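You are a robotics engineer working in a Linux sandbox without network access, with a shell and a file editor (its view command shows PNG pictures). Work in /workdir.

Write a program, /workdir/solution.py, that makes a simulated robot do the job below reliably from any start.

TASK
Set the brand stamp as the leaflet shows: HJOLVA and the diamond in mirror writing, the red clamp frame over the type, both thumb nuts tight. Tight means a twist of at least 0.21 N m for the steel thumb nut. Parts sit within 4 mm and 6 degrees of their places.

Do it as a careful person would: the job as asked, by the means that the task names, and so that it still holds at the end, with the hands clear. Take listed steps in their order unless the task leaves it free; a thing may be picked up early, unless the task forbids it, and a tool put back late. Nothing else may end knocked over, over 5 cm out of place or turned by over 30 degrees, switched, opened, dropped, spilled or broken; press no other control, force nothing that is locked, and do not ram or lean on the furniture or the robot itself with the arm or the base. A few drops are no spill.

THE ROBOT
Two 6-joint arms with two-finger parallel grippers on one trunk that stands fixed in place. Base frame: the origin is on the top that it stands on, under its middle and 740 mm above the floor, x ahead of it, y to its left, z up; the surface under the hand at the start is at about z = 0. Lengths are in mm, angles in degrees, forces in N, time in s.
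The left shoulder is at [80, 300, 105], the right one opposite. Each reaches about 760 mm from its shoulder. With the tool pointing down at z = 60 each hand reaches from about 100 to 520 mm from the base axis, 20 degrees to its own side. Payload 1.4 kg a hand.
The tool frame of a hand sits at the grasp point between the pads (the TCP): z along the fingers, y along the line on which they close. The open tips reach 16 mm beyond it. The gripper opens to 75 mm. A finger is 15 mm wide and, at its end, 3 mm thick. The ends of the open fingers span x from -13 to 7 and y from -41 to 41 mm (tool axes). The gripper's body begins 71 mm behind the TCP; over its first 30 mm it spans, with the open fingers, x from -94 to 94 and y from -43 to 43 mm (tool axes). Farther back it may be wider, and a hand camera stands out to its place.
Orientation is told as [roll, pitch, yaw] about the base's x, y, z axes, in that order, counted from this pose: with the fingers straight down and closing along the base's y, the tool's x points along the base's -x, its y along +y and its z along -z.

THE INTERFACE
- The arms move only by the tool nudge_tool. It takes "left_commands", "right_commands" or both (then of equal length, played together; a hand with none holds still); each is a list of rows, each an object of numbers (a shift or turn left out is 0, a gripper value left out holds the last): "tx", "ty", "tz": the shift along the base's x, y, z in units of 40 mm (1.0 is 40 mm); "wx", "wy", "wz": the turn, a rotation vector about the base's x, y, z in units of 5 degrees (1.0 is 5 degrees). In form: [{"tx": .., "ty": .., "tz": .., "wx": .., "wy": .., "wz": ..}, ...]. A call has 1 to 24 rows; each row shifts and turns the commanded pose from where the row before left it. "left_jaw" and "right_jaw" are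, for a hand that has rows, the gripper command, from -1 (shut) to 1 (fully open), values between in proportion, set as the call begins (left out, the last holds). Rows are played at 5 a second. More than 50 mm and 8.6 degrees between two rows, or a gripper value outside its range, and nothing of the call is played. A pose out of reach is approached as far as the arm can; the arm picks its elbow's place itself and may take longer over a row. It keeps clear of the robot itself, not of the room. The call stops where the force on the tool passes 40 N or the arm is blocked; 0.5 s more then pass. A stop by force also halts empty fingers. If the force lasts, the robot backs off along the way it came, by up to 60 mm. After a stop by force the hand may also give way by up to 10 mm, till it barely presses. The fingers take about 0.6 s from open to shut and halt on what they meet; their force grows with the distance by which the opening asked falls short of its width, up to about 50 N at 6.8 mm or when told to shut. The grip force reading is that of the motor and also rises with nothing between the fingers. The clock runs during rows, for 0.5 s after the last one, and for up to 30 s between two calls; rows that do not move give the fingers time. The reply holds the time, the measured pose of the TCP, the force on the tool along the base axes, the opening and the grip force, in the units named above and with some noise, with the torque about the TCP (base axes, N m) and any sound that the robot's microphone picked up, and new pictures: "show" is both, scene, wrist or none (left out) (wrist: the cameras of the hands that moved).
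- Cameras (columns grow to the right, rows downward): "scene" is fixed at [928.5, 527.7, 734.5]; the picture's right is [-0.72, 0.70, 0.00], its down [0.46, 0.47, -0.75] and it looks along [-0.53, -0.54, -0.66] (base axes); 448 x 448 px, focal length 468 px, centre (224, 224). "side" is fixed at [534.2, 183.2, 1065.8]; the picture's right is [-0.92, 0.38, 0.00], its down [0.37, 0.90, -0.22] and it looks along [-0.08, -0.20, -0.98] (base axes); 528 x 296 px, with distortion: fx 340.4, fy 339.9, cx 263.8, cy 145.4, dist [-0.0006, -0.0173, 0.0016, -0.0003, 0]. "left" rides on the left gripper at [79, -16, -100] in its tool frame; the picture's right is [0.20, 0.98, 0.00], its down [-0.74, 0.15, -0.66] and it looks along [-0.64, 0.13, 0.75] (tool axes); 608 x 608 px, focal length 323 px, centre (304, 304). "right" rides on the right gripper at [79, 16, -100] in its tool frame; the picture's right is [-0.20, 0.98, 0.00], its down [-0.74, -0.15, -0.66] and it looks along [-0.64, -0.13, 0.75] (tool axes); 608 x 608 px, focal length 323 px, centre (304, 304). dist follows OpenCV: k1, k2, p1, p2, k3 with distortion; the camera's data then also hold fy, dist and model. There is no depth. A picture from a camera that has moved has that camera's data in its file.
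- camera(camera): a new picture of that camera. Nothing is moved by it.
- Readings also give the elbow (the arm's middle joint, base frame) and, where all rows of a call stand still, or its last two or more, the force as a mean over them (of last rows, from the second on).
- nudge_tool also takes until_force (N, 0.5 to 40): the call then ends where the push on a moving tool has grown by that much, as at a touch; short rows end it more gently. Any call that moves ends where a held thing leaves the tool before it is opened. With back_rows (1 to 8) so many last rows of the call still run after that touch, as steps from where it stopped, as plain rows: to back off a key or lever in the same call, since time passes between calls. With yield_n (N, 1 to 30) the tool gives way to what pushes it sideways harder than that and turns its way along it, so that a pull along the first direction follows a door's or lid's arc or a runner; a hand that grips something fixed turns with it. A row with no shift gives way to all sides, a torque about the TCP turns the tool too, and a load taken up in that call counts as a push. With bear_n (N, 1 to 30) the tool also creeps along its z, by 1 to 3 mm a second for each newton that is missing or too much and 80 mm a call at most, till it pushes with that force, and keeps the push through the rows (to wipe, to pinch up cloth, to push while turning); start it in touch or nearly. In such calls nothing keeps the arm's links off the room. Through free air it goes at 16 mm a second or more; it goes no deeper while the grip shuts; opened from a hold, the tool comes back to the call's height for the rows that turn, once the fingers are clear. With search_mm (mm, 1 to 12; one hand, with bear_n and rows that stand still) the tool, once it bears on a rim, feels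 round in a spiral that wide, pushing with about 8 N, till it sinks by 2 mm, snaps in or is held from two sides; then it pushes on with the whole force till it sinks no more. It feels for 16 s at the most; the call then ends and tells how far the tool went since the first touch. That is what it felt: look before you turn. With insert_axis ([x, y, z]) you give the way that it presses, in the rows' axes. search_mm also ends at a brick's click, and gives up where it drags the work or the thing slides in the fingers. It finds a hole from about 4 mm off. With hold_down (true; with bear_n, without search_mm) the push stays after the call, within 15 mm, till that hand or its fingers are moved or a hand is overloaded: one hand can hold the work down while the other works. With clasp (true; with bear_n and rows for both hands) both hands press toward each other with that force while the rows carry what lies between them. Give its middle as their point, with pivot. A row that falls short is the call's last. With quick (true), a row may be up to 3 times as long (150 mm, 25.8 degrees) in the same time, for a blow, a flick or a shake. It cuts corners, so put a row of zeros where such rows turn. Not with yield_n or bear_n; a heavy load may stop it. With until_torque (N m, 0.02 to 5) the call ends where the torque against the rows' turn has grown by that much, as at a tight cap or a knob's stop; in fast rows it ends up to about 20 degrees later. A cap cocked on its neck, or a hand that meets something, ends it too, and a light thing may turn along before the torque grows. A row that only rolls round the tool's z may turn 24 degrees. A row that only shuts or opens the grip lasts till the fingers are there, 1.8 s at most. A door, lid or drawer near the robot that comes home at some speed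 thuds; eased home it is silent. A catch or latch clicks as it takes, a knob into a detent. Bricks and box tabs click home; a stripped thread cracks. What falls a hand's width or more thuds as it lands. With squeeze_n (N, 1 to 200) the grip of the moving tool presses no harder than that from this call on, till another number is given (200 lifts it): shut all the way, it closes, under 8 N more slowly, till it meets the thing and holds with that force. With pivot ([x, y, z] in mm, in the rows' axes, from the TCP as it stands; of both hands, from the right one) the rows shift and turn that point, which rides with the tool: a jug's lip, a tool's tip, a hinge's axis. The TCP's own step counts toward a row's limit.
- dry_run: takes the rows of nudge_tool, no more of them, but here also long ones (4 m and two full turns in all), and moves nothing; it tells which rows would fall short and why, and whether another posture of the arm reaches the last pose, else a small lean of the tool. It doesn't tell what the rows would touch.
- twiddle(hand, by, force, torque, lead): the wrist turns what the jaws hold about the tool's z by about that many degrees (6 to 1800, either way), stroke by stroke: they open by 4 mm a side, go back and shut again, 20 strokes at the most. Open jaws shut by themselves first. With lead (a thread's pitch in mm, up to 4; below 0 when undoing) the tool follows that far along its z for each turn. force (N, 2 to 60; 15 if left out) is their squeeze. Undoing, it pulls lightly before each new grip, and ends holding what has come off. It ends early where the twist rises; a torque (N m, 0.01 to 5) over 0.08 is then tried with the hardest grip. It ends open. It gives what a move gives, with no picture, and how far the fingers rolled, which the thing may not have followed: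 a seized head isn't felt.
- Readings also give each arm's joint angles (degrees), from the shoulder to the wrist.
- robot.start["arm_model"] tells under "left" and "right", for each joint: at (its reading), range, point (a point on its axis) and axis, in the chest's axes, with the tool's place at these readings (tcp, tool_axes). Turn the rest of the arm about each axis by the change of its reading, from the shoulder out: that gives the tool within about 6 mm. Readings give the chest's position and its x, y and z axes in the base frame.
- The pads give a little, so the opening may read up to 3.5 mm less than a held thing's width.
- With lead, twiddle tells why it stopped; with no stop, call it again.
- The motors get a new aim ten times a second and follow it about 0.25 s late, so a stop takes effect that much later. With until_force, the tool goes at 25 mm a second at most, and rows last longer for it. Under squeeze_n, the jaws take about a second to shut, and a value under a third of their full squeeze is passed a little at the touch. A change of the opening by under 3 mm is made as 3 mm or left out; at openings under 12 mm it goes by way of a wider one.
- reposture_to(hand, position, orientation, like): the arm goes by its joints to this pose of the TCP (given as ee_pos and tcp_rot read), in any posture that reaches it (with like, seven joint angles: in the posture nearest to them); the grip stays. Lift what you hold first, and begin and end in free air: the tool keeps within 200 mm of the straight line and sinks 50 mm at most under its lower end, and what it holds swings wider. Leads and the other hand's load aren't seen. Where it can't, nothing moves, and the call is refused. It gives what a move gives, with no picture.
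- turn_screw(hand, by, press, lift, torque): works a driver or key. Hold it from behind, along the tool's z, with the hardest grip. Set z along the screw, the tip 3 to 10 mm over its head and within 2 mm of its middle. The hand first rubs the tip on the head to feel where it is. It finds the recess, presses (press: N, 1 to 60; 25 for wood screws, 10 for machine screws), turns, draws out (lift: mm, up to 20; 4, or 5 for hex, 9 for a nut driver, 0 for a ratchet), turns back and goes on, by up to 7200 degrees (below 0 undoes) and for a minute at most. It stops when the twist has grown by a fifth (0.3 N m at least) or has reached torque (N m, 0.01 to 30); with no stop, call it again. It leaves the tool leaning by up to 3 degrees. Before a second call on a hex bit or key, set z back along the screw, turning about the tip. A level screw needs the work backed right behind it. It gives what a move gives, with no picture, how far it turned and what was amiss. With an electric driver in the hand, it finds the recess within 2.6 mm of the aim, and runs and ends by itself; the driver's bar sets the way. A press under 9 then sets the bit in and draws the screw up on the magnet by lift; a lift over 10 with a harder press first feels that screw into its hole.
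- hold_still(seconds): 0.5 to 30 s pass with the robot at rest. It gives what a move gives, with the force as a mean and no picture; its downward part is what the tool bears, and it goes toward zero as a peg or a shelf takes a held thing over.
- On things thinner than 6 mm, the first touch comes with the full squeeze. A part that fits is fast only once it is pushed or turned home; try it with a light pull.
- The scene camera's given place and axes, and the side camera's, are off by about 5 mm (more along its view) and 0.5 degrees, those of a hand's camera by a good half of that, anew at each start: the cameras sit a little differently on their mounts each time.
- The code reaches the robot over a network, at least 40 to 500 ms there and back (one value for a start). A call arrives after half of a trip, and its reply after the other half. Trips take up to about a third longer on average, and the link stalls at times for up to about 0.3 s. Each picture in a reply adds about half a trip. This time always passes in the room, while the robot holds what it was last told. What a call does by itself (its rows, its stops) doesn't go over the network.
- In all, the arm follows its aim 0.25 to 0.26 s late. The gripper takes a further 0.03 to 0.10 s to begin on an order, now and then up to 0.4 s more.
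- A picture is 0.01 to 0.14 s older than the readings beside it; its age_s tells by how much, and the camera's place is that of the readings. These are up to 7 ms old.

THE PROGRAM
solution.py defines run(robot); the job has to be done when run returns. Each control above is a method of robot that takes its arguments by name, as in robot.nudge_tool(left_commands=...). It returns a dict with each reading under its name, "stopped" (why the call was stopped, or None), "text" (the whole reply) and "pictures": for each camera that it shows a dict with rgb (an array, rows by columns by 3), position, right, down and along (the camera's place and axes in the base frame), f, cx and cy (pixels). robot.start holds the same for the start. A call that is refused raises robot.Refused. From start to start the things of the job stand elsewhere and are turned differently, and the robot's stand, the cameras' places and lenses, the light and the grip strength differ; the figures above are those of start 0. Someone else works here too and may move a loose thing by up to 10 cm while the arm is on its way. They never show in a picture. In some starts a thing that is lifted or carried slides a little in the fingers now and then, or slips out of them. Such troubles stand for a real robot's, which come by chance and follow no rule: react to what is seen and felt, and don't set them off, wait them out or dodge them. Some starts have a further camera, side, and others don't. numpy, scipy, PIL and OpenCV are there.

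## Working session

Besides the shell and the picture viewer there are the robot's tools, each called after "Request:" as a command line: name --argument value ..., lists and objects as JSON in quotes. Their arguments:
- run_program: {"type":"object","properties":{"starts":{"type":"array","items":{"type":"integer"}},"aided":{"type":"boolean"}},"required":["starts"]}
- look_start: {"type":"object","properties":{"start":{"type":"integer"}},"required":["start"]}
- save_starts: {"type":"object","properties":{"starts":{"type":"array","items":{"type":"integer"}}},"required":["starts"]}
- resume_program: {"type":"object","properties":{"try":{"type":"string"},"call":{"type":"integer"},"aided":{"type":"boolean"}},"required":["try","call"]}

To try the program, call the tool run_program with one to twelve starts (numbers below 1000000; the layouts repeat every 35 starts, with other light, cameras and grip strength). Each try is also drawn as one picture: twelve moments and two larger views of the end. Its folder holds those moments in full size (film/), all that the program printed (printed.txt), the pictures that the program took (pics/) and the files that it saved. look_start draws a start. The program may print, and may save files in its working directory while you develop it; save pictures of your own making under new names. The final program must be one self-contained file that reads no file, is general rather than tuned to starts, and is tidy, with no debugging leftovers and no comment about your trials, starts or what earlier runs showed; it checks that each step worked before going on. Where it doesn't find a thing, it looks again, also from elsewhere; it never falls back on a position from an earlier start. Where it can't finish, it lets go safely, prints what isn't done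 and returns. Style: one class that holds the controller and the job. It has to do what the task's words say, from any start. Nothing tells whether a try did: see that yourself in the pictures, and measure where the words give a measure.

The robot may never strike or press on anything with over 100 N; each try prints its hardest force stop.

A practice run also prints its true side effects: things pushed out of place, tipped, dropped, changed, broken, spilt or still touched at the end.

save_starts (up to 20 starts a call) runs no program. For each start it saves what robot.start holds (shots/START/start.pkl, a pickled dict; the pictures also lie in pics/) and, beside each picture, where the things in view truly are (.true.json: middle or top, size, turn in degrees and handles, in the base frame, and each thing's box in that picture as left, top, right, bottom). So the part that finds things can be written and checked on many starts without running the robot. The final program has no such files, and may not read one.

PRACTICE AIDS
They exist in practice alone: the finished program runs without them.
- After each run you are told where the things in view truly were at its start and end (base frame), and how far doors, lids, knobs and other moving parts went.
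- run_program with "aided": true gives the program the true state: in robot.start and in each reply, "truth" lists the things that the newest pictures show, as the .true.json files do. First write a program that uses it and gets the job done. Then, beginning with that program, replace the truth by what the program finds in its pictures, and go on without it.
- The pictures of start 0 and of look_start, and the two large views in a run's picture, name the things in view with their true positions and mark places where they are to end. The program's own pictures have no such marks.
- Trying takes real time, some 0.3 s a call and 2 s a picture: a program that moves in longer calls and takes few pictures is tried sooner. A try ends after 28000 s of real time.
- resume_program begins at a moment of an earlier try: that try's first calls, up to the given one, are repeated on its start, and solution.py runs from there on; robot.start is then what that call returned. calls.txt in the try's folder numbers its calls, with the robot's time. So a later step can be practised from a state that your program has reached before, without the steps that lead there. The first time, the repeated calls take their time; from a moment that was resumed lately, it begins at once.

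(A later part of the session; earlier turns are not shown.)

```bash
cd /workdir; sed -n 560,850p src/f_job.py
```

```text
            self.look_at(points, weights + .1 * weights.sum() * sum(hints), used)
            for share, free in ((.85, self.view.free), (.55, beside_hand(self.mount(self.view.side), 14))):
                weights *= 1 - share * sight(self.camera(), points, well_inside(free))

    def inspect(self, name):
        """Looks at the whole of a part that is on the map, and searches for it if it is not there."""
        if name not in self.spot and name not in self.astray:
            return
        shape, pose, used = SHAPE[name], self.pose(name), []
        points = app(pose, shape.middle + shape.half * grid(np.linspace(-1, 1, 7), (-1, 1), [0]))
        if not any(name in self.look_at(points, np.ones(len(points)), used, name) for _ in range(2)):
            self.forget(name)
            self.search([name])
        self.confirmed = name

    def place_leaflet(self, near=None):
        """Matches the leaflet's print to the pictures so far; to one arm's alone if the two arms' do not agree."""
        scene = self.robot.start["pictures"]["scene"]
        camera = pose_of(np.c_[scene["right"], scene["down"], scene["along"]], scene["position"])
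        fixed = [(scene["rgb"], np.ones(scene["rgb"].shape[:2], bool), camera, scene["f"])] * (near is None)
        for sides in (SIDE, ["left"], ["right"]):
            pictures = [(rgb, free, true_tool(side, q, self.calibration[side]) @ self.mount(side), FOCAL)
                        for side, q, rgb, free in self.snapshots if side in sides]
            place, weight = find_leaflet(pictures + fixed, near)
            self.say("leaflet", sides, place, "%.2f" % weight)  #dbg
            if weight > .25:
                self.leaflet = planar(*place)
                return

    def look_round(self):
        """Finds the leaflet, which the arms must keep clear of, and parks them."""
        for side in SIDE:
            self.look(side)
        for swing, roll in ((22, 0), (38, 0), (22, 50), (22, -50)):
            for side in SIDE:
                self.swing(side, [LOOKOUT + np.array([-swing, 0, 0, 0, 0, roll]) * SIDE[side]], opening=14)
                self.look(side)
            self.place_leaflet()
            if self.leaflet is not None:
                break
        else:
            raise RuntimeError("the leaflet has not been found")
        for name in [name for name in self.spot if leaflet_distance(self.leaflet, self.pose(name)[:3, 3]) < -15]:
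            del self.spot[name]
        for side in SIDE:
            choices = PARKED + np.outer([0, -12, -25], np.eye(6)[0]) * SIDE[side]
            gap = clearance(arm_balls(side, choices, CALIBRATION, hand_balls(side, 14)), Room([], self.leaflet, None, 0))
            self.parking[side] = choices[np.argmax(np.minimum(gap, 35))]
            self.swing(side, [self.parking[side]])

    def survey(self, _):
        """Puts the leaflet and all parts on the map. A part that has been seen only once gets a second look."""
        if len(self.parking) < len(SIDE):
            self.look_round()
        for _ in range(3):
            self.search(LOOSE)
            for name in LOOSE:
                if len(self.qualities(name)) == 1:
                    self.inspect(name)
        self.inspect("chase")
        self.place_leaflet([*self.leaflet[:2, 3], yaw_of(self.leaflet)])
        self.surveyed, self.snapshots = True, []
        self.audit()  #dbg
        return True

    # ------------------------------------------------------------ choosing a grip
    def row_end(self, name):
        """Where along the chase the types before this one end."""
        before = list(WIDTH)[:list(WIDTH).index(name)]
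        packed = sum(WIDTH[other] for other in before) - POCKET_END
        return max(packed, self.seated[before[-1]][0, 3] + WIDTH[before[-1]] / 2) if before else packed

    def goals(self, name):
        """The poses on the chase that are right for a part."""
        if name in NUTS:
            return shift(self.stud[name], 0, THREAD_START) @ turn(2, np.arange(0, 360, 20))
        place = shift(z=RIM) if name == "frame" else shift(min(self.row_end(name), POCKET_END - WIDTH[name]) + WIDTH[name] / 2, 0, FLOOR)
        return place @ turn(2, [0, 180] if name in EITHER_WAY_ROUND else [0])

    def fitting_effort(self, side, name, tools):
        """For each way to hold a part, what it costs to fit it so, and the best of its goals."""
        goals = self.goals(name)
        on_chase = (goals[:, None] @ tools).reshape(-1, 4, 4)
        _, first, same = np.unique(on_chase.round(2).reshape(-1, 16) + 0, axis=0, return_index=True, return_inverse=True)
        poses = self.pose("chase") @ on_chase[first]
        cost = self.effort(side, poses, RELEASE.get(name, 35), self.room(side, [name])) + self.strain(side, shift(z=25) @ poses)
        cost = cost[same.ravel()].reshape(len(goals), -1)
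        if name in NUTS:
            cost += (lean_of(tools) / 25) ** 4 / 2
        if name == "frame":
            cost += np.where(by_its_end(tools), np.inf, 0)
        if name in WIDTH:
            cost += np.where(np.abs(tools[:, 1, 1]) > .99, 0, np.inf)
            cost += overhang(name, turn(2, yaw_of(goals))[:, None] @ tools) * {"diamond": 0, "J": .6, "H": 2}.get(name, .3)
        return cost.min(0), goals[cost.argmin(0)]

    def grip_options(self, name, use=None, without=()):
        """The best ways to take a part for a use, as (cost, arm, grip, opening, whether that grip itself serves the use)."""
        grips, options = grips_of(name, self.pose(name)), []
        serving, detour = dict.fromkeys(SIDE, np.inf), 0
        if name in self.astray:
            detour = righting_cost(grips.tool) * (name != "frame")
        elif use:
            serving = {side: use(side, name, grips.tool)[0] for side in SIDE}
            detour = min((cost + grips.cost).min() for cost in serving.values()) + 5 + 20 * self.relays[name]
            if np.isinf(detour):
                raise LookupError(f"no arm reaches to where the {name} has to go")
        tools = self.pose(name) @ turn(2, grips.skew) @ grips.tool
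        for side in SIDE:
            for spare, extra in ((24, 0), (13, 3), (7, 9)):
                opening = np.minimum(grips.width + spare + .4 * np.abs(grips.skew), 75)
                taking = self.effort(side, tools, opening, self.room(side, [name, *without])) + grips.cost + extra + .5 * (side != self.working)
                for direct, cost in ((True, taking + serving[side] + 5 * (grips.skew != 0)), (False, taking + detour)):
                    k = cost.argmin()
                    options.append((cost[k], side, Grip(*(column[k] for column in grips)), opening[k], direct))
        return sorted((option for option in options if np.isfinite(option[0])), key=lambda option: option[0])

    def choose_spot(self, side, name, use, release, rest):
        """The cost and the pose of a free place for the held part, from which an arm can take it on; or None."""
        spots = planar(*grid(np.arange(130, 500, 30), np.arange(-330, 361, 30), np.arange(0, 360, 30)).T)
        tools = spots @ release @ inv(self.in_hand)
        cost = self.strain(side, tools) + norm((tools - self.tool(side))[:, :2, 3]) / 400
        cost += norm((spots - self.pose("chase"))[:, :2, 3]) / 150 if use else remoteness(spots[:, :3, 3]) / 150
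        spots, tools, cost = (a[np.isfinite(cost)] for a in (spots, tools, cost))
        rooms = {other: self.room(other) for other in SIDE}
        free = clearance(placed(spots @ rest, part_balls(name)), rooms[side]._replace(floor=-99, boxes=rooms[side].boxes + self.lane))
        cost += np.where(free > 14, np.maximum(35 - free, 0) / 8, np.inf)
        grips, onward, totals = grips_of(name, rest), [], []
        for other in SIDE:
            serving = grips.cost + (righting_cost(grips.tool) if rest[2, 2] < .9 else use(other, name, grips.tool)[0] if use else 0)
            for k in np.argsort(serving)[:4]:
                onward.append((other, k))
                totals.append(cost + np.minimum(serving[k] + self.strain(other, spots @ rest @ grips.tool[k]), 500 + norm(spots[:, :2, 3] - [250, 0])))
        totals = np.array(totals)
        for option, i in zip(*np.unravel_index(np.argsort(totals, axis=None)[:1500], totals.shape)):
            (other, k), total = onward[option], totals[option, i]
            total += self.effort(side, tools[i:i + 1], min(self.opening(side) + 20, 75), rooms[side])[0]
            if total < 500:
                total += self.effort(other, spots[i:i + 1] @ rest @ grips.tool[k], min(grips.width[k] + 24, 75), rooms[other])[0]
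            if np.isfinite(total):
                return total, spots[i]
        return None

    # ------------------------------------------------------------ taking and putting down
    def take(self, side, name, grip, opening):
        """Takes a part and lifts it. Returns False if a look from close by calls for a new plan."""
        tool = self.pose(name) @ turn(2, grip.skew) @ grip.tool
        self.approach(side, tool, opening=opening)
        sure, self.confirmed = self.confirmed == name, None
        for height in (28, 0):
            seen = name in self.look(side, name)
            if name not in (*self.spot, *self.astray) or not (seen or sure or height == 0 and self.share_in_view(name) < .8):
                self.rise(side)
                self.inspect(name)
                raise RuntimeError(f"the {name} was not seen under the hand")
            planned, tool = tool, self.pose(name) @ turn(2, grip.skew) @ grip.tool
            change = untwist(inv(planned) @ tool)
            blocked = np.isinf(self.effort(side, tool[None], opening, self.room(side, [name]))[0])
            if blocked or max(norm(change[:3]), 1.4 * norm(change[3:])) > 14:
                self.rise(side)
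                return False
            self.line(side, above(tool, height), 5)
            self.settle(side, 1.3, 3)
        self.say("  pre", untwist(inv(tool) @ self.tool(side)))  #dbg
        if self.tool(side)[2, 3] - tool[2, 3] > 5:
            raise RuntimeError(f"the fingers did not get down beside the {name}")
        self.wait(side, 5, opening=0, squeeze_n=200)
        wider = self.opening(side) - grip.width
        in_hand = inv(turn(2, np.sign(grip.skew) * np.clip((wider + .4) / .26, 0, abs(grip.skew))) @ grip.tool)
        in_hand[[0, 2], 3] = (inv(self.tool(side)) @ self.pose(name))[[0, 2], 3]
        self.forget(name)
        self.say("  shut", self.opening(side))  #dbg
        if not -3.5 < wider < 2 + (2 * FOOT - grip.width if name in WIDTH and self.regrip else abs(grip.skew) / 3):
            raise RuntimeError(f"the fingers did not get hold of the {name}")
        self.held, self.in_hand = name, in_hand
        self.line(side, self.raised(side, tool, HOVER + self.sag()), 6)
        return True

    def let_go(self, side, opening):
        """Opens the fingers and draws them up."""
        self.held = None
        self.push(side, [0, 0, 0])
        self.wait(side, 3, opening=opening)
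        self.rise(side)

    def rise(self, side):
        tool = true_tool(side, self.goal[side], self.calibration[side])
        self.line(side, self.raised(side, tool, np.clip(88 + self.sag() - tool[2, 3], 0, HOVER + self.sag())), 6)

    def put_down(self, use=None):
        """Sets the held part on the table, upright if the hand can turn it so far."""
        side, name = self.working, self.held
        self.in_hand = levelled(name, self.in_hand)
        choices = [(cost + found[0], found[1] @ release, found[1] @ rest) for cost, release, rest in ways_down(name, self.in_hand)
                   if (found := self.choose_spot(side, name, use, release, rest))]
        if not choices:
            raise RuntimeError(f"there is no room to put the {name} down")
        _, release, rest = min(choices, key=lambda choice: choice[0])
        self.say("RELAY", name, untwist(release), "%.0f" % lean_of(release @ inv(self.in_hand)))  #dbg
        self.approach(side, release @ inv(self.in_hand))
        self.look(side)
        self.in_hand = levelled(name, self.in_hand)
        tool, opening, room = release @ inv(self.in_hand), min(self.opening(side) + 20, 75), self.room(side)
        if (clearance(placed(rest, part_balls(name)), room._replace(floor=-99)) < 6
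                or clearance(placed(tool, hand_balls(side, opening)), room._replace(floor=-8)) < -2):
            raise RuntimeError("the place is no longer free")
        self.line(side, above(tool, 10))
        self.settle(side, 1.5, 2)
        self.line(side, shift(z=-1) @ tool, 3, force=[0, 0, -2.5])
        pose = shift(*(self.tool(side) @ self.in_hand - release)[:2, 3]) @ rest
        self.relays[name] += 1
        if rest[2, 2] > .9:
            self.enter(name, pose)
        else:
            self.astray[name] = pose
        self.let_go(side, opening)
        if self.regrip:
            self.relays[name] = 0
            self.inspect(name)

    def fetch(self, name, use=None):
        """One move toward holding a part in a way that serves a use. Returns the goal for that use once it is held so."""
        if self.held not in (None, name):
            self.put_down()
        direct = not self.regrip
        if not self.held:
            self.search([name])
            options = self.grip_options(name, use)
            if not options:
                return self.make_room(name)
            cost, side, grip, opening, direct = options[0]
            self.say("PLAN", name, "%.1f" % cost, side, untwist(grip.tool @ DOWN), grip.skew, opening, direct)  #dbg
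            self.regrip = name in self.astray
            if not self.take(side, name, grip, opening):
                return None
        if use and direct:
            cost, goal = (a[0] for a in use(self.working, name, inv(self.in_hand)[None]))
            if np.isfinite(cost):
                return goal
        self.put_down(use)
        return None

    # ------------------------------------------------------------ bringing things within reach
    def gap(self, name, pose, other):
        """How far a part at these poses lies from another part."""
        balls = placed(pose, part_balls(name))
        return np.min([box_distance(app(back, balls[..., :3]), half) - balls[..., 3]
                       for back, half in solids(other, self.pose(other), 0)], (0, -1))

    def make_room(self, name):
        """Takes away a neighbour that keeps the fingers from a part."""
        self.inspect(name)
        others = [other for other in [*self.spot, *self.astray] if other not in (name, "chase")]
        others = sorted(others, key=lambda other: self.gap(name, self.pose(name), other))[:4] + ["chase"]
        count = next((n for n in range(len(others) + 1) if self.grip_options(name, without=others[:n])), None)
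        for other in ["chase"] if count is None else reversed(others[:count]):
            if other == "chase" and "frame" not in self.seated and self.gap(name, self.pose(name), other) < 80:
                return self.drag_chase(name)
            if other != "chase" and self.grip_options(other):
                self.lane = solids(name, self.pose(name), 110)
                return self.fetch(other)
        if count != 0:
            raise RuntimeError(f"the fingers cannot get at the {name}")
        return None

    def trailing(self, stud, heading):
        """The chase's poses, a step apart, as it trails after a stud that is pulled one way."""
        head, tail = app(self.pose("chase"), [(stud, 0, 0), (-.47 * stud, 0, 0)])
        poses = []
        for point in app(planar(*head[:2], heading), np.outer(np.arange(17), [DRAG_STEP, 0, 0])):
            axis = unit(point - tail)
            tail = point - 1.47 * STUD * axis
            poses.append(planar(*(point - STUD * axis)[:2], np.degrees(np.arctan2(stud * axis[1], stud * axis[0]))))
        return np.array(poses)

    def choose_drag(self, hemmed):
        """The arm, its poses along the way, the chase's poses, and the parts that lie in that way."""
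        options, loose = [], [name for name in [*self.spot, *self.astray] if name != "chase"]
        around, lean = grid(np.arange(0, 360, 15), (0, 10, 20, 30, 38)).T
        for stud, aside in grid((-STUD, STUD), np.arange(-90, 91, 15)):
            poses = self.trailing(stud, yaw_of(self.pose("chase")) + 180 * (stud < 0) + aside)
            balls, tips = placed(poses, part_balls("chase")), app(poses, [(stud, 0, 0), (-stud, 0, 0)])
            gaps = {name: self.gap("chase", poses, name) for name in loose}
            cost = np.maximum(remoteness(tips).max(1) - 490, 0) / 6 + np.arange(len(poses)) / 5 + abs(aside) / 25
            for name, gap in gaps.items():
                cost += np.maximum.accumulate(gap < np.minimum(14, gap[0] - .5)) * (2 if remoteness(self.pose(name)[:3, 3]) < 620 else 99)
            if hemmed:
                cost[(gaps[hemmed] < gaps[hemmed][0] + 45) | (gaps[hemmed].min() < gaps[hemmed][0] - .5)] = np.inf
            gap = clearance(balls, Room([], self.leaflet, None, -99))
            cost[np.maximum.accumulate(gap < min(15, gap[0] - .5)) | (np.arange(len(poses)) < 2)] = np.inf
            tools = shift(*tips[:, 0, :2].T, RIM + 2)[:, None] @ grip_pose("chase", around, lean)
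```

```bash
cd /workdir; sed -n 850,1095p src/f_job.py
```

```text
            tools = shift(*tips[:, 0, :2].T, RIM + 2)[:, None] @ grip_pose("chase", around, lean)
            slip = np.cross(tools[0, :, :3, 1], unit(tips[-1, 0] - tips[0, 0]))[:, 2]
            for side in SIDE:
                strain = self.strain(side, tools)
                total = cost[:, None] + np.maximum.accumulate(strain) + (lean / 22) ** 2 + 5 * slip ** 2
                for end, k in zip(*np.unravel_index(np.argsort(total, axis=None)[:4], total.shape)):
                    in_way = [name for name, gap in gaps.items() if gap[:end + 1].min() < min(14, gap[0] - .5)]
                    effort = self.effort(side, tools[[0, end // 2, end], k], 24, self.room(side, LOOSE)).max()
                    options.append((total[end, k] + effort, side, tools[:end + 1, k], poses[:end + 1], in_way))
        cost, *choice = min(options, key=lambda option: option[0])
        if np.isinf(cost):
            raise LookupError("the chase is out of reach")
        self.say("DRAG %.1f" % cost, choice[0], untwist(choice[2][-1]), "%.0f" % lean_of(choice[1][0]), choice[3])  #dbg
        return choice

    def draw_chase(self, _):
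        """One move toward having both ends of the chase within reach. Returns whether they are."""
        if self.held:
            self.put_down()
        self.search(LOOSE)
        if remoteness(app(self.pose("chase"), [(-STUD, 0, 0), (STUD, 0, 0)])).max() < 578:
            self.lane = []
            return True
        self.drag_chase()
        return False

    def drag_chase(self, hemmed=None):
        """Pulls the chase by a stud, toward the arms or away from a part that it hems in; or first clears its way."""
        side, tools, poses, in_way = self.choose_drag(hemmed)
        self.lane = [box for pose in [*poses[:-1:2], poses[-1]] for box in solids("chase", pose, 15)[:1]]
        if in_way:
            self.fetch(in_way[0])
            return
        self.approach(side, tools[0], 45, 24)
        point = app(inv(poses[0]), tools[0, :3, 3])
        tools = shift(*(app(self.confirm_chase(side, point), point) - tools[0, :3, 3])) @ tools
        self.line(side, above(tools[0], 20))
        self.settle(side, 1.5, 3)
        self.line(side, tools[0], 4)
        self.settle(side, 1.5, 3)
        self.wait(side, 5, opening=0, squeeze_n=200)
        self.say("  stud", self.opening(side))  #dbg
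        if not 4 < self.opening(side) < 11:
            self.forget("chase")
            raise RuntimeError("the fingers did not get hold of the stud")
        way, pull, step = unit((tools[-1] - tools[0])[:3, 3]), 6., 1
        try:
            for _ in range(len(tools) + 15):
                self.line(side, tools[step], 4, force=pull * way)
                lag = way @ (tools[step] - self.tool(side))[:3, 3]
                self.say("  pull %.1f lag %.1f" % (pull, lag), untwist(inv(tools[step]) @ self.tool(side)), self.reply[side + "_ft_force"])  #dbg
                pull = np.clip(pull + np.clip(lag / 5, -3, 3), 0, 30)
                if lag < 12 and (step := step + 1) == len(tools):
                    break
        finally:
            self.enter("chase", poses[norm((tools - self.tool(side))[:, :3, 3]).argmin()])
            self.forget("chase")
        self.goal[side] = self.joints(side)
        self.let_go(side, 24)
        self.inspect("chase")

    def raking_effort(self, far, side, name, tools):
        """For each way to hold the frame, what it costs to sweep a far part closer with it, and the frame's first and last pose."""
        heading, hand, tilt = grid(np.arange(0, 360, 5), (-90, 90), (5, 11) if far in NUTS else (5, 13, 21)).T
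        part, lengths, room = self.pose(far), np.arange(0, 230, 22)[:, None], self.room(side, [name, far])._replace(floor=-99)
        starts = planar(*part[:2, 3], heading)
        behind, overlap = (48, 28) if far in NUTS else (52, 36 - tilt / 2)
        rakes = starts @ shift(-behind) @ turn(2, hand) @ shift(overlap, 0, -7) @ turn(1, tilt) @ shift(-FRAME_END)
        moves = pose_of(np.eye(3), lengths[..., None] * starts[:, :3, 0])
        gap, left = clearance(placed(moves @ part, part_balls(far)), room), awkwardness((moves @ part)[..., :3, 3])
        blocked = (gap < np.minimum(15, gap[0] - .5)) | (clearance(placed(moves @ rakes, part_balls(name)), room) < 8)
        cost = left / 5 + lengths / 60 + (tilt / 10) ** 2
        cost[np.maximum.accumulate(blocked) | (left > left[0] - 20) | (lengths < 60)] = np.inf
        usable = np.isfinite(cost).any(0)
        rakes = np.vstack([rakes[usable], rakes[usable] @ turn(2, 180)])
        moves, cost = np.tile(moves[:, usable], (1, 2, 1, 1)), np.tile(cost[:, usable], 2)
        efforts, ways = np.full(len(tools), np.inf), np.zeros((len(tools), 2, 4, 4))
        for k, tool in enumerate(tools):
            i = np.isfinite(self.strain(side, rakes @ tool)) & (norm((rakes @ tool - part)[:, :2, 3]) > 100)
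            if i.any():
                sweeps = np.stack(np.broadcast_arrays(rakes[i], moves[:, i] @ rakes[i]), 2).reshape(-1, 2, 4, 4)
                best = np.argsort(cost[:, i].ravel() + self.strain(side, sweeps @ tool).sum(1))[:12]
                effort = self.effort(side, (sweeps[best] @ tool).reshape(-1, 4, 4), 54, room._replace(floor=0))
                total = cost[:, i].ravel()[best] + effort.reshape(-1, 2).sum(1)
                efforts[k], ways[k] = total.min(), sweeps[best[total.argmin()]]
        return efforts, ways

    def draw_part(self, far):
        """One move toward having a part within reach, with the frame as a rake. Returns True when no more can be done."""
        self.search(LOOSE)
        if awkwardness(self.pose(far)[:3, 3]) < 40 or any(option[0] < 32 for option in self.grip_options(far)):
            return True
        try:
            way = self.fetch("frame", partial(self.raking_effort, far))
        except LookupError:
            return True
        if way is None:
            return False
        side, before = self.working, self.pose(far)
        self.say("RAKE", far, side, untwist(way[0]), untwist(way[1])[:2], "%.0f" % lean_of(way[0] @ inv(self.in_hand)))  #dbg
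        self.approach(side, way[0] @ inv(self.in_hand))
        self.look(side, far)
        self.search([far])
        if norm((self.pose(far) - before)[:2, 3]) > 10:
            return False
        first, last = way @ inv(self.in_hand)
        self.line(side, above(first, 20))
        self.line(side, first, 3)
        tip = shift(FRAME_END * np.sign(-way[0, 2, 0]))  #dbg
        self.say("  rake", untwist(self.tool(side) @ self.in_hand @ tip))  #dbg
        self.line(side, last, 5)
        self.say("  rake", untwist(self.tool(side) @ self.in_hand @ tip))  #dbg
        move = (last - first)[:3, 3]
        self.enter(far, shift(*move - 25 * unit(move)) @ before)
        self.line(side, shift(*-15 * unit(move)) @ last, 5)
        self.rise(side)
        self.inspect(far)
        return False

    # ------------------------------------------------------------ fitting the parts
    def chase_near(self, point):
        """The chase's pose as the newest picture shows it round one of its points."""
        fit = self.measure("chase", [self.pose("chase")], [2, 2, 2, .6, .6, .6], (4, 2.5), known=True)
        seen = self.camera() @ fit.pose if fit else self.pose("chase")
        level = turn(2, yaw_of(seen))
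        self.say("  chase", app(seen, point) - app(self.pose("chase"), point), "%.2f" % (yaw_of(inv(self.pose("chase")) @ seen)), fit and fit.count)  #dbg
        return shift(*app(seen, point) - app(level, point)) @ level

    def confirm_chase(self, side, point):
        """Makes sure that the chase is where it was, and measures its pose round one of its points."""
        before, sure, self.confirmed = self.pose("chase"), self.confirmed == "chase", None
        if not ("chase" in self.look(side, "chase") or sure or any(map(self.follow, reversed(self.seated)))):
            self.inspect("chase")
            raise RuntimeError("the chase was not seen under the hand")
        if np.abs(untwist(inv(before) @ self.pose("chase"))).max() > 12:
            self.inspect("chase")
            raise RuntimeError("the chase has been moved")
        return self.chase_near(point)

    def hover(self, side, goal, height, asides=((0, 0),)):
        """Brings the held part over its goal and measures both. Returns the chase's pose."""
        self.target = side, self.pose("chase") @ goal @ inv(self.in_hand)
        tools = self.pose("chase") @ shift(*np.transpose(asides), height - goal[2, 3]) @ goal @ inv(self.in_hand)
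        q = self.joints_for(side, tools)
        gap = clearance(arm_balls(side, q, self.calibration[side], self.balls(side, self.opening(side))), self.room(side))
        score = np.minimum(leeway(q), 10) + np.minimum(np.nan_to_num(gap), 10)
        self.travel(side, q[score.argmax()])
        chase = self.confirm_chase(side, goal[:3, 3])
        if not (self.hand_checked or self.misses[self.held]):
            raise RuntimeError(f"the {self.held} does not sit in the fingers as it should")
        return chase

    def held_on(self, side, chase):
        return inv(chase) @ self.tool(side) @ self.in_hand

    def fit_type(self, side, name, goal):
        """Tilts a type into the pocket along one wall, stands it up and pushes it against the row."""
        way_round, last = turn(2, yaw_of(goal)), name == list(WIDTH)[-1]
        packed = goal[0, 3]
        gap = 5 if last else min(5 + overhang(name, way_round @ inv(self.in_hand)), (POCKET_END - packed - WIDTH[name] / 2) / 2)
        chase = self.hover(side, shift(gap) @ goal, 60)

        def tool(x, inside_wall, z, tilt, wall):
            return (chase @ shift(x, wall * (POCKET_SIDE - inside_wall), z) @ turn(0, -wall * tilt) @ shift(0, -wall * FOOT)
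                    @ way_round @ inv(self.in_hand))

        wall = max((-1, 1), key=lambda w: leeway(self.joints_for(side, tool(packed, 3.5, RIM + 6, 6, w))))
        x, down, to_wall, to_row = packed + gap, np.array([0, 0, -2.]), 1.5 * wall * chase[:3, 1], -chase[:3, 0]
        self.line(side, tool(x, 3.5, 50, 6, wall))
        self.settle(side, 1.5, 3)
        self.line(side, tool(x, 3.5, RIM + 6, 6, wall), 5)
        self.settle(side, 1)
        self.say("  hover", untwist(self.held_on(side, chase)), "x %.1f" % x)  #dbg
        if last:
            x, down = packed, down + 1.5 * to_row
            self.line(side, tool(x, 3.5, RIM + 5, 6, wall), 1.5, force=1.5 * to_row)
        self.line(side, tool(x, 3.5, RIM - 5, 6, wall), 2, force=down * [1, 1, 0])
        self.line(side, tool(x, 0, RIM - 5, 6, wall), 1, force=down)
        self.push(side, down + to_wall)
        self.say("  wall", untwist(self.held_on(side, chase)))  #dbg
        self.line(side, tool(x, 0, FLOOR, 0, wall), 2, force=down + to_wall)
        self.push(side, [0, 0, -4])
        self.press_home(side, chase, FLOOR + 3.5, name)
        if not last:
            packed = sum(list(WIDTH.values())[:list(WIDTH).index(name)]) + WIDTH[name] / 2 - POCKET_END
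            self.line(side, tool(packed, .3, FLOOR, 0, wall), 1.5, force=[0, 0, -1.5])
            self.push(side, [0, 0, -1.5] + to_row * (2.5 + .6 * len(self.seated)))
        self.say("  packed", untwist(self.held_on(side, chase)), "x %.1f" % packed)  #dbg
        self.seated[name] = shift(packed, 0, FLOOR) @ way_round
        self.let_go(side, 35)

    def press_home(self, side, chase, height, name):
        """Works the held part down until its foot is below a height on the chase."""
        along, tool = np.array([chase[:3, 0], .35 * chase[:3, 1]]), true_tool(side, self.goal[side], self.calibration[side])
        for aside, *wiggle in [(0, 1.5, 4), (1.8, 4, 2, along), (-1.8, 4, 2, along), (3.6, 3, 4.5), (-3.6, 3, 4.5),
                               (0, 6.5, 2, along), (0, 4.5, 5), (0,)]:
            self.say("  down", untwist(self.held_on(side, chase)))  #dbg
            if height - 25 < self.held_on(side, chase)[2, 3] < height:
                return
            if wiggle:
                self.line(side, shift(*aside * along[0]) @ tool, .6, force=[0, 0, -2.5])
                self.wiggle(side, *wiggle)
        raise RuntimeError(f"the {name} does not go down")

    def fit_frame(self, side, name, goal):
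        """Hooks the frame's window on one side of the type, levels it and lowers it over the studs."""
        chase = self.hover(side, goal, HOVER, ((0, 55), (0, -55), (0, 35), (0, -35)))
        middle = (self.seated["H"][0, 3] + WIDTH["H"] / 2 - POCKET_END) / 2

        def tool(x, aside, z, tilt, wall):
            return chase @ shift(x, wall * aside, z) @ turn(0, -wall * tilt) @ turn(2, yaw_of(goal)) @ inv(self.in_hand)

        wall = max((-1, 1), key=lambda w: leeway(self.joints_for(side, tool(0, 4, 54, 10, w))))
        to_type = -wall * chase[:3, 1]
        self.line(side, tool(middle, 4, HOVER, 5, wall))
        self.line(side, tool(middle, 4, 54, 10, wall), 4)
        self.settle(side)
        self.say("  hover", untwist(self.held_on(side, chase)))  #dbg
        self.line(side, tool(middle, 4, 42, 10, wall), 2)
        self.line(side, tool(middle, 0, 41, 10, wall), 1, force=[0, 0, -1])
        self.push(side, 1.5 * to_type + [0, 0, -2])
        self.say("  wall", untwist(self.held_on(side, chase)))  #dbg
        x = -np.clip(self.held_on(side, chase)[0, 3] - middle, -3, 3)
        self.line(side, tool(x, 0, 38, 0, wall), 1.5, force=.5 * to_type + [0, 0, -1.5])
        self.line(side, tool(x, 0, 32, 0, wall), 2, force=[0, 0, -2])
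        self.press_home(side, chase, 35, name)
        self.line(side, tool(0, 0, RIM, 0, wall), 2, force=[0, 0, -3])
        self.press_home(side, chase, RIM + 3.5, name)
        self.seated[name] = goal
        self.let_go(side, RELEASE[name])

    def fit_nut(self, side, name, goal):
        """Feels the tip of the stud with the nut's rim, then lowers the nut until it has sunk below that height."""
        chase = self.hover(side, goal, HOVER)

        def lower(aside, depth, drift):
            """Lowers the nut from above a point beside the stud. Returns how far it has strayed on the way."""
            tool = chase @ goal @ inv(self.in_hand) @ shift(*aside)
            self.line(side, shift(*-drift, 9) @ tool, 4)
            self.settle(side, .7)
            self.say("  hover", untwist(self.held_on(side, chase)))  #dbg
            self.line(side, shift(*-drift, STUD_TOP - THREAD_START - depth) @ tool, 1.5)
            self.say("  land ", untwist(self.held_on(side, chase)))  #dbg
            strayed = (self.tool(side) - tool)[:2, 3]
            self.push(side, [0, 0, -2])
            self.say("  touch", untwist(self.held_on(side, chase)))  #dbg
```

```bash
cd /workdir; cat src/e_room.py; cat src/g_dbg.py
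```

```text
# ---------------------------------------------------------------- keeping clear of things
POLE, POLE_RADIUS, POLE_FOOT = np.array([-10, 0]), 32, (56, 70)          # the trunk's mast and its foot
PLATE = np.array([36, 100, 40])                                          # half sizes of the plate under an arm
LEAFLET_HALF, LEAFLET_FRONT, LEAFLET_TOP, LEAFLET_LEAN = 211, 99, 265, 30

# Balls (x, y, z, radius) that fill the hand and the arm's links.
FINGER = np.array([(x, r, z, r) for z, r, xs in [
    (13.5, 2.5, (-4, 4.5)), (5, 3, (-12, -4, 4)), (-5, 4, (-21, -9, 3)), (-18, 6, (-33, -15, 2)),
    (-34, 9, (-48, -24, 0)), (-55, 14, (-80, -55, -28, -4))] for x in xs])
PALM = np.array([(x, y, -78, 18) for x in (-80, -44, -8) for y in (-29, 0, 29)] + [(-44, 0, z, 35) for z in (-108, -140, -172)]
                + [(15, -4, -118, 15), (48, -10, -118, 15), (87, -17, -110, 26)], float)
LINK_BALLS = {1: np.array([(0, 0, z, 48.) for z in (70, 135, 200)]),
              2: np.array([(0, 0, 0, 52.), (45, 0, 55, 42), (110, 0, 60, 42), (180, 0, 60, 42)]),
              3: np.array([(0, 0, 0, 45.), (30, 0, 45, 42), (74, 0, 58, 46)])}

Room = namedtuple("Room", "boxes leaflet balls floor")


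def placed(pose, balls):
    points = app(pose, balls[:, :3])
    return np.concatenate([points, np.broadcast_to(balls[:, 3:], points.shape[:-1] + (1,))], -1)


def hand_balls(side, opening):
    finger = FINGER + [0, opening / 2, 0, 0]
    return np.vstack([finger, finger * [1, -1, 1, 1], PALM * [1, SIDE[side], 1, 1]])


def part_balls(name):
    """Balls that fill a part, in its own frame."""
    middle, half = SHAPE[name].middle, SHAPE[name].half
    radius = min(half.min(), 8)
    counts = np.ceil((half - radius) / 9).astype(int) + 1
    points = grid(*[np.linspace(m - h + radius, m + h - radius, n) for m, h, n in zip(middle, half, counts)])
    return np.c_[points, np.full(len(points), radius)]


def arm_balls(side, q, calibration, hand):
    foot = foot_error(side, calibration)
    frames = [foot @ f for f in links(side, q + calibration[:6])]
    return np.concatenate([placed(frames[k], balls) for k, balls in LINK_BALLS.items()] + [placed(frames[-1] @ TOOL, hand)], -2)


def solids(name, pose, margin):
    """The boxes (world to box, half sizes) that a part fills."""
    if name == "chase":
        boxes = [(0, 0, RIM / 2, 142, 38, RIM / 2)] + [(x, 0, STUD_TOP / 2, 4, 4, STUD_TOP / 2) for x in (-STUD, STUD)]
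    elif name in WIDTH:
        boxes = [(0, 0, 4, WIDTH[name] / 2, FOOT, 4), (0, 0, 17.5, WIDTH[name] / 2, 13, 17.5)]
    else:
        boxes = [(*SHAPE[name].middle, *SHAPE[name].half)]
    return [(inv(pose @ shift(*box[:3])), np.array(box[3:]) + margin) for box in boxes]


def box_distance(points, half):
    over = np.abs(points) - half
    return norm(np.maximum(over, 0)) + np.minimum(over.max(-1), 0)


def leaflet_distance(leaflet, points):
    """The distance to the leaflet on its stand, or to the wall behind it."""
    x, y, z = np.moveaxis(app(inv(leaflet), points), -1, 0)
    lean = np.radians(LEAFLET_LEAN)
    face = z * np.sin(lean) - (y + LEAFLET_FRONT) * np.cos(lean)
    past = np.maximum(np.maximum(face, z - LEAFLET_TOP), y - LEAFLET_FRONT)
    beside = np.abs(x) - LEAFLET_HALF
    sheet = np.where((past > 0) & (beside > 0), np.hypot(past, beside), np.maximum(past, beside))
    return np.minimum(sheet, LEAFLET_FRONT + 10 - y)


def clearance(balls, room):
    """The least gap between each set of balls and the room, up to 40 mm."""
    points, radius = balls[..., :3], balls[..., 3]
    mast = norm(points[..., :2] - POLE)
    gap = np.minimum(mast - POLE_RADIUS, np.maximum(mast - POLE_FOOT[0], points[..., 2] - POLE_FOOT[1])) - 10
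    gap = np.minimum(gap, points[..., 2] - room.floor + 8 * (radius < 5))
    off = np.abs(points) - [0, 300, 0]
    off[..., 0] = points[..., 0] - 60
    foot = np.minimum(np.maximum(norm(off[..., :2]) - 52, points[..., 2] - 180), box_distance(off, PLATE) - 6)
    gap = np.where(radius < 40, np.minimum(gap, foot), gap)
    if room.leaflet is not None:
        gap = np.minimum(gap, leaflet_distance(room.leaflet, points) - 12)
    low = points[..., 2] - radius < 90
    for back, half in room.boxes:
        gap[low] = np.minimum(gap[low], box_distance(app(back, points[low]), half))
    if room.balls is not None:
        square = (points ** 2).sum(-1)[..., None] - 2 * points @ room.balls[:, :3].T + (room.balls[:, :3] ** 2).sum(1)
        gap = np.minimum(gap, (np.sqrt(np.maximum(square, 0)) - room.balls[:, 3]).min(-1) - 25)
    return np.minimum((gap - radius).min(-1), 40)


def own_clearance(side, q, hand):
    """The gap between a hand and the upper arm that carries it."""
    frames = links(side, q)
    x, y, z, radius = np.moveaxis(placed(inv(frames[1]) @ frames[-1] @ TOOL, hand), -1, 0)
    return (np.sqrt(x * x + y * y + np.minimum(z, 0) ** 2) - radius).min(-1) - 50


def path_clearance(side, a, b, calibration, hand, room):
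    count = int(np.abs((b - a) * [1, 1, 1, .6, .5, .4]).max() / 1.5) + 2
    return clearance(arm_balls(side, np.linspace(a, b, count), calibration, hand), room).min()


def route(side, start, goal, calibration, hand, room):
    """Joint waypoints of a clear way from start to goal, or None."""
    needed = min(12, clearance(arm_balls(side, np.array([start, goal]), calibration, hand), room).min() - 1.5)

    def clear(a, b):
        return path_clearance(side, a, b, calibration, hand, room) >= needed

    if clear(start, goal):
        return [goal]
    random = np.random.default_rng(0)
    mix = random.uniform(-.15, 1.15, (600, 6))
    mix[:, 1:4] = mix[:, 1:2]
    vias = start + mix * (goal - start) + random.normal(size=(600, 6)) * [22, 0, 0, 0, 6, 10] * random.integers(0, 2, (600, 1))
    tools = forward(side, vias)
    back = unit(tools[:, :2, 3] - [60, 300 * SIDE[side]]) * -random.uniform(-30, 170, (600, 1))
    vias = inverse(side, shift(*back.T, random.uniform(5, 110, 600)) @ tools @ turn(1, -random.uniform(0, 25, 600)))
    vias = vias[leeway(vias) > 3]
    vias = vias[clearance(arm_balls(side, vias, calibration, hand), room) > 15]
    leaving, arriving = [], []
    for via in vias[np.argsort(norm(vias - start) + norm(vias - goal))[:120]]:
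        leaves, arrives = clear(start, via), clear(via, goal)
        if leaves and arrives:
            return [via, goal]
        leaving, arriving = leaving + [via] * int(leaves), arriving + [via] * int(arrives)
    return next(([a, b, goal] for a in leaving[:12] for b in arriving[:12] if clear(a, b)), None)


# ---------------------------------------------------------------- ways to hold a part and to look at the table
HOVER, PAD = 62, 11                                      # the fingers touch a part PAD beyond the tool's origin
LOOKOUT, PARKED = np.array([0, -27, 108, 53, 0, 0.]), np.array([0, -21, 110, 75, 0, 0.])
LEANS, SKEWS = (-40, -30, -20, -10, 0, 10, 20, 30, 38, 45, 50), (0, -13, 13, -25, 25)

Grip = namedtuple("Grip", "tool width skew cost")        # tables with one row for each way to hold a part


def grip_pose(name, around, lean, offset=0, lift=0):
    """The tool in a part's frame, its fingertips reaching down to just above the foot."""
    angle = np.radians(lean)
    height = (15 if name in WIDTH else 1.5) + lift + 5 * np.cos(angle) + 7 * np.abs(np.sin(angle))
    return turn(2, around) @ shift(offset, 0, height) @ DOWN @ turn(1, -np.asarray(lean)) @ shift(z=-PAD)


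def grips_of(name, pose):
    """All ways to hold a part that lies so. Skewed and raised grips on a type serve where nothing else reaches."""
    if name in WIDTH:
        around, lean, offset, skew, lift = np.vstack([grid((0, 90, 180, 270), LEANS, (-3, 0, 3), SKEWS, [0]),
                                                      grid((0, 90, 180, 270), LEANS, [0], [0], [7]),
                                                      grid((0, 90, 180, 270), (45, 50, 55), (0, -4, -8), SKEWS, [7])]).T
        width = np.where(around % 180 == 0, 26, WIDTH[name])
    elif name == "frame":
        around, lean, offset, skew, lift = grid((0, 180), LEANS[:-1], (0, -25, 25, -50, 50, -85, 85, -108, 108, -122, 122), [0], [0]).T
        width = np.full(len(lean), 54)
    else:
        around, lean, offset, skew, lift = grid(np.arange(0, 360, 20), LEANS[:-1], [0], [0], [0]).T
        width = np.full(len(lean), 28)
    cost = (lean / 22) ** 2 + np.abs(offset) / 10 + np.abs(skew) / 2 + 2 * lift
    if name == "frame" or pose[2, 2] > (.7 if name in NUTS else .95):
        return Grip(grip_pose(name, around, lean, offset, lift), width, skew, cost)
    up = (pose @ turn(2, around))[:, 2, :3]
    level = shift(z=waist(name)) @ turn(1, np.degrees(np.arctan2(up[:, 0], up[:, 2]))) @ shift(z=-waist(name))
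    tools = turn(2, around) @ level @ grip_pose(name, 0, lean, offset, lift)
    if name in WIDTH:
        x, _, z, radius = np.moveaxis(placed(tools, FINGER), -1, 0)
        cost += 3 * (around % 180 == 0) * ((np.abs(x) - radius < WIDTH[name] / 2) & (np.abs(z - 4) - radius < 4)).any(-1)
    return Grip(tools, width, skew, np.where(skew == 0, cost + (up[:, 1] / .2) ** 4, np.inf))


def lean_of(tool):
    return np.degrees(np.arctan2(-tool[..., 2, 0], -tool[..., 2, 2]))


def by_its_end(tools):
    """For each way to hold the frame, whether it is so far off its middle that the frame droops."""
    return np.abs(tools[..., 0, 3] + PAD * tools[..., 0, 2]) > 70


def tipped(in_hand, degrees):
    """A held part's pose after it has turned between the fingertips."""
    return shift(z=PAD) @ turn(1, degrees) @ shift(z=-PAD) @ in_hand


def levelled(name, in_hand):
    """A frame that has tipped in the fingers is pushed back by the table, where the hand cannot lean far enough."""
    lean = lean_of(inv(in_hand))
    return tipped(in_hand, np.clip(lean, -40, 45) - lean) if name == "frame" else in_hand


def righting_cost(tools):
    """For each way to hold a part: how far from upright it still is when the hand leans as far as it can."""
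    lean = lean_of(tools)
    tilt = np.abs(lean - np.clip(lean, -36, 44))
    return np.where(tilt < 22, (tilt / 9) ** 2, 15 + 15 * (tilt > 110))


def tipping_effort(side, name, tools):
    """For each way to hold a nut, what it costs to stand it on its rim so, and its pose with the other face for its top."""
    tilt = 90 - np.maximum(44 - lean_of(tools), 36 + lean_of(tools))
    return np.where(tilt < 10, 0., np.inf), np.broadcast_to(OVER, tools.shape)


def ways_down(name, in_hand):
    """Ways to set a held part down, as (cost, its pose when let go, its pose at rest). It drops onto the nearest face."""
    tool = inv(in_hand)
    if name == "frame" or -40 < lean_of(tool) < 50:
        return [(0, np.eye(4), np.eye(4))]
    axis = unit(tool[:3, 1] * [1, 1, 0]).round(0 if name in WIDTH else 9)
    flat, ways = BACK_TILT if name in WIDTH and axis[0] else 90, []
    for quarters, rest in ((0, 0), (1, flat), (1, -flat), (2, 180)):
        wanted = lean_of(twist([0, 0, 0, *rest * axis]) @ tool)
        for tilt in {wanted - np.clip(wanted, *limits) for limits in ((-36, 44), (-28, 34))}:
            if abs(tilt) < (23 if name in WIDTH else 14 if quarters == 1 else 42):
                ways.append((15 * quarters + (tilt / 9) ** 2, *lying(name, twist(np.outer([rest + tilt, rest], [0, 0, 0, *axis])))))
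    return ways


def above(tool, height=HOVER):
    """The pose from which the fingers come down on a grip."""
    way = [0, 0, 1] - .7 * tool[..., :3, 2] * [1, 1, 0]
    return pose_of(tool[..., :3, :3], tool[..., :3, 3] + height * way)


def overhang(name, tool):
    """How far the fingers stand out over a type's side toward its neighbour."""
    x, _, z, radius = np.moveaxis(placed(tool, FINGER), -1, 0)
    return np.maximum(np.where(z - radius < FACE, radius - x, 0).max(-1) - WIDTH[name] / 2, 0)


def viewpoints(side):
    swing, radius, height, pitch, roll = grid(np.arange(-45, 106, 15), np.arange(160, 530, 72), (145, 215),
                                              (-25, -10, 10, 28, 45), np.arange(-105, 106, 35)).T
    q = inverse(side, planar(60, 300 * SIDE[side], -SIDE[side] * swing) @ shift(radius, 0, height) @ turn(1, -pitch) @ turn(2, roll) @ DOWN)
    return q[leeway(q) > 4]


def sight(cameras, points, free):
    """From 0 to 1, how well each camera shows a thing at each point."""
    seen = app(inv(cameras), points)
    distance = norm(seen)
    steep = (cameras[..., 2, 3, None] - points[:, 2]) / distance
    return inside(free, project(seen)) * (seen[..., 2] > 60) * ramp(steep, .45, .65) * ramp(-distance, -560, -280)


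def well_inside(free):
    """From 0 to 1, how far each pixel lies from the rim of what the camera sees."""
    return ramp(cv2.distanceTransform(np.pad(np.uint8(free), 1), cv2.DIST_L2, 3)[1:-1, 1:-1], 15, 70)


import pickle
np.set_printoptions(precision=1,suppress=True,linewidth=170)
_log=open('log.txt','w',buffering=1)
def _say(self,*a): print('%4.0f'%self.reply['t'],*a,file=_log)
Typesetter.say=_say
def _keep(self):
    self.n=getattr(self,'n',0)+1;v=self.view
    for t in self.reply.get('truth',[]): self.__dict__.setdefault('tr',{})[t['name']+(str([round(c/40) for c in t['centre'][:2]]) if 'nut' in t['name'] else '')]=t
    pickle.dump(dict(t=self.reply['t'],side=v.side,joints=v.joints,free=np.packbits(v.free),cal=self.calibration,held=self.held,in_hand=self.in_hand,seated=self.seated,poses={n:self.pose(n) for n in self.spot},leaflet=self.leaflet,truth=self.reply.get('truth'),width=self.opening(v.side)),open('v%03d.pkl'%self.n,'wb'))
Typesetter.keep=_keep
def _audit(self):
    self.say('MAP',{n:self.spots[i].round(1).tolist() for n,i in self.spot.items()})
    for s in SIDE: self.say('CAL',s,self.calibration[s].round(2).tolist())
    self.say('SD',np.sqrt(np.diag(self.covariance))[:34].round(2).tolist())
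Typesetter.audit=_audit
class _Rec:
    def __init__(s,r,j): s._r=r;s._j=j;s.n=0;s.Refused=r.Refused;s.start=r.start
    def __getattr__(s,k):
        def call(**kw):
            s.n+=1;r=getattr(s._r,k)(**kw)
            for l in r['text'].splitlines():
                if any(w in l.lower() for w in ('sound','heard','microphone','thud','click','crack')): print('%4.0f'%r.get('t',0),'SOUND',l[:150],file=_log)
            return r
        return call
_init=Typesetter.__init__
def _init2(self,robot): _init(self,_Rec(robot,self))
Typesetter.__init__=_init2
def _checkpoint(self,name):
    self.say('CHECKPOINT',self.robot.n,name)
    pickle.dump({k:([tuple(s) for s in v] if k=='sightings' else v) for k,v in self.__dict__.items() if k not in('robot','reply','view','tr')},open('c%04d.pkl'%self.robot.n,'wb'))
Typesetter.checkpoint=_checkpoint
_play=Typesetter.play;_jl=open('joints.txt','w',buffering=1)
def _play2(self,side,aims,opening=None,show='none',**o):
    import sys
    _play(self,side,aims,opening,show,**o)
    print(repr((sys._getframe(1).f_code.co_name,sys._getframe(2).f_code.co_name,round(self.reply['t'],1),side,len(aims),self.held,*[np.round(a,3).tolist() for a in (self.aim[side],self.reading(side),self.goal[side],self.joints(side))])),file=_jl)
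Typesetter.play=_play2
```

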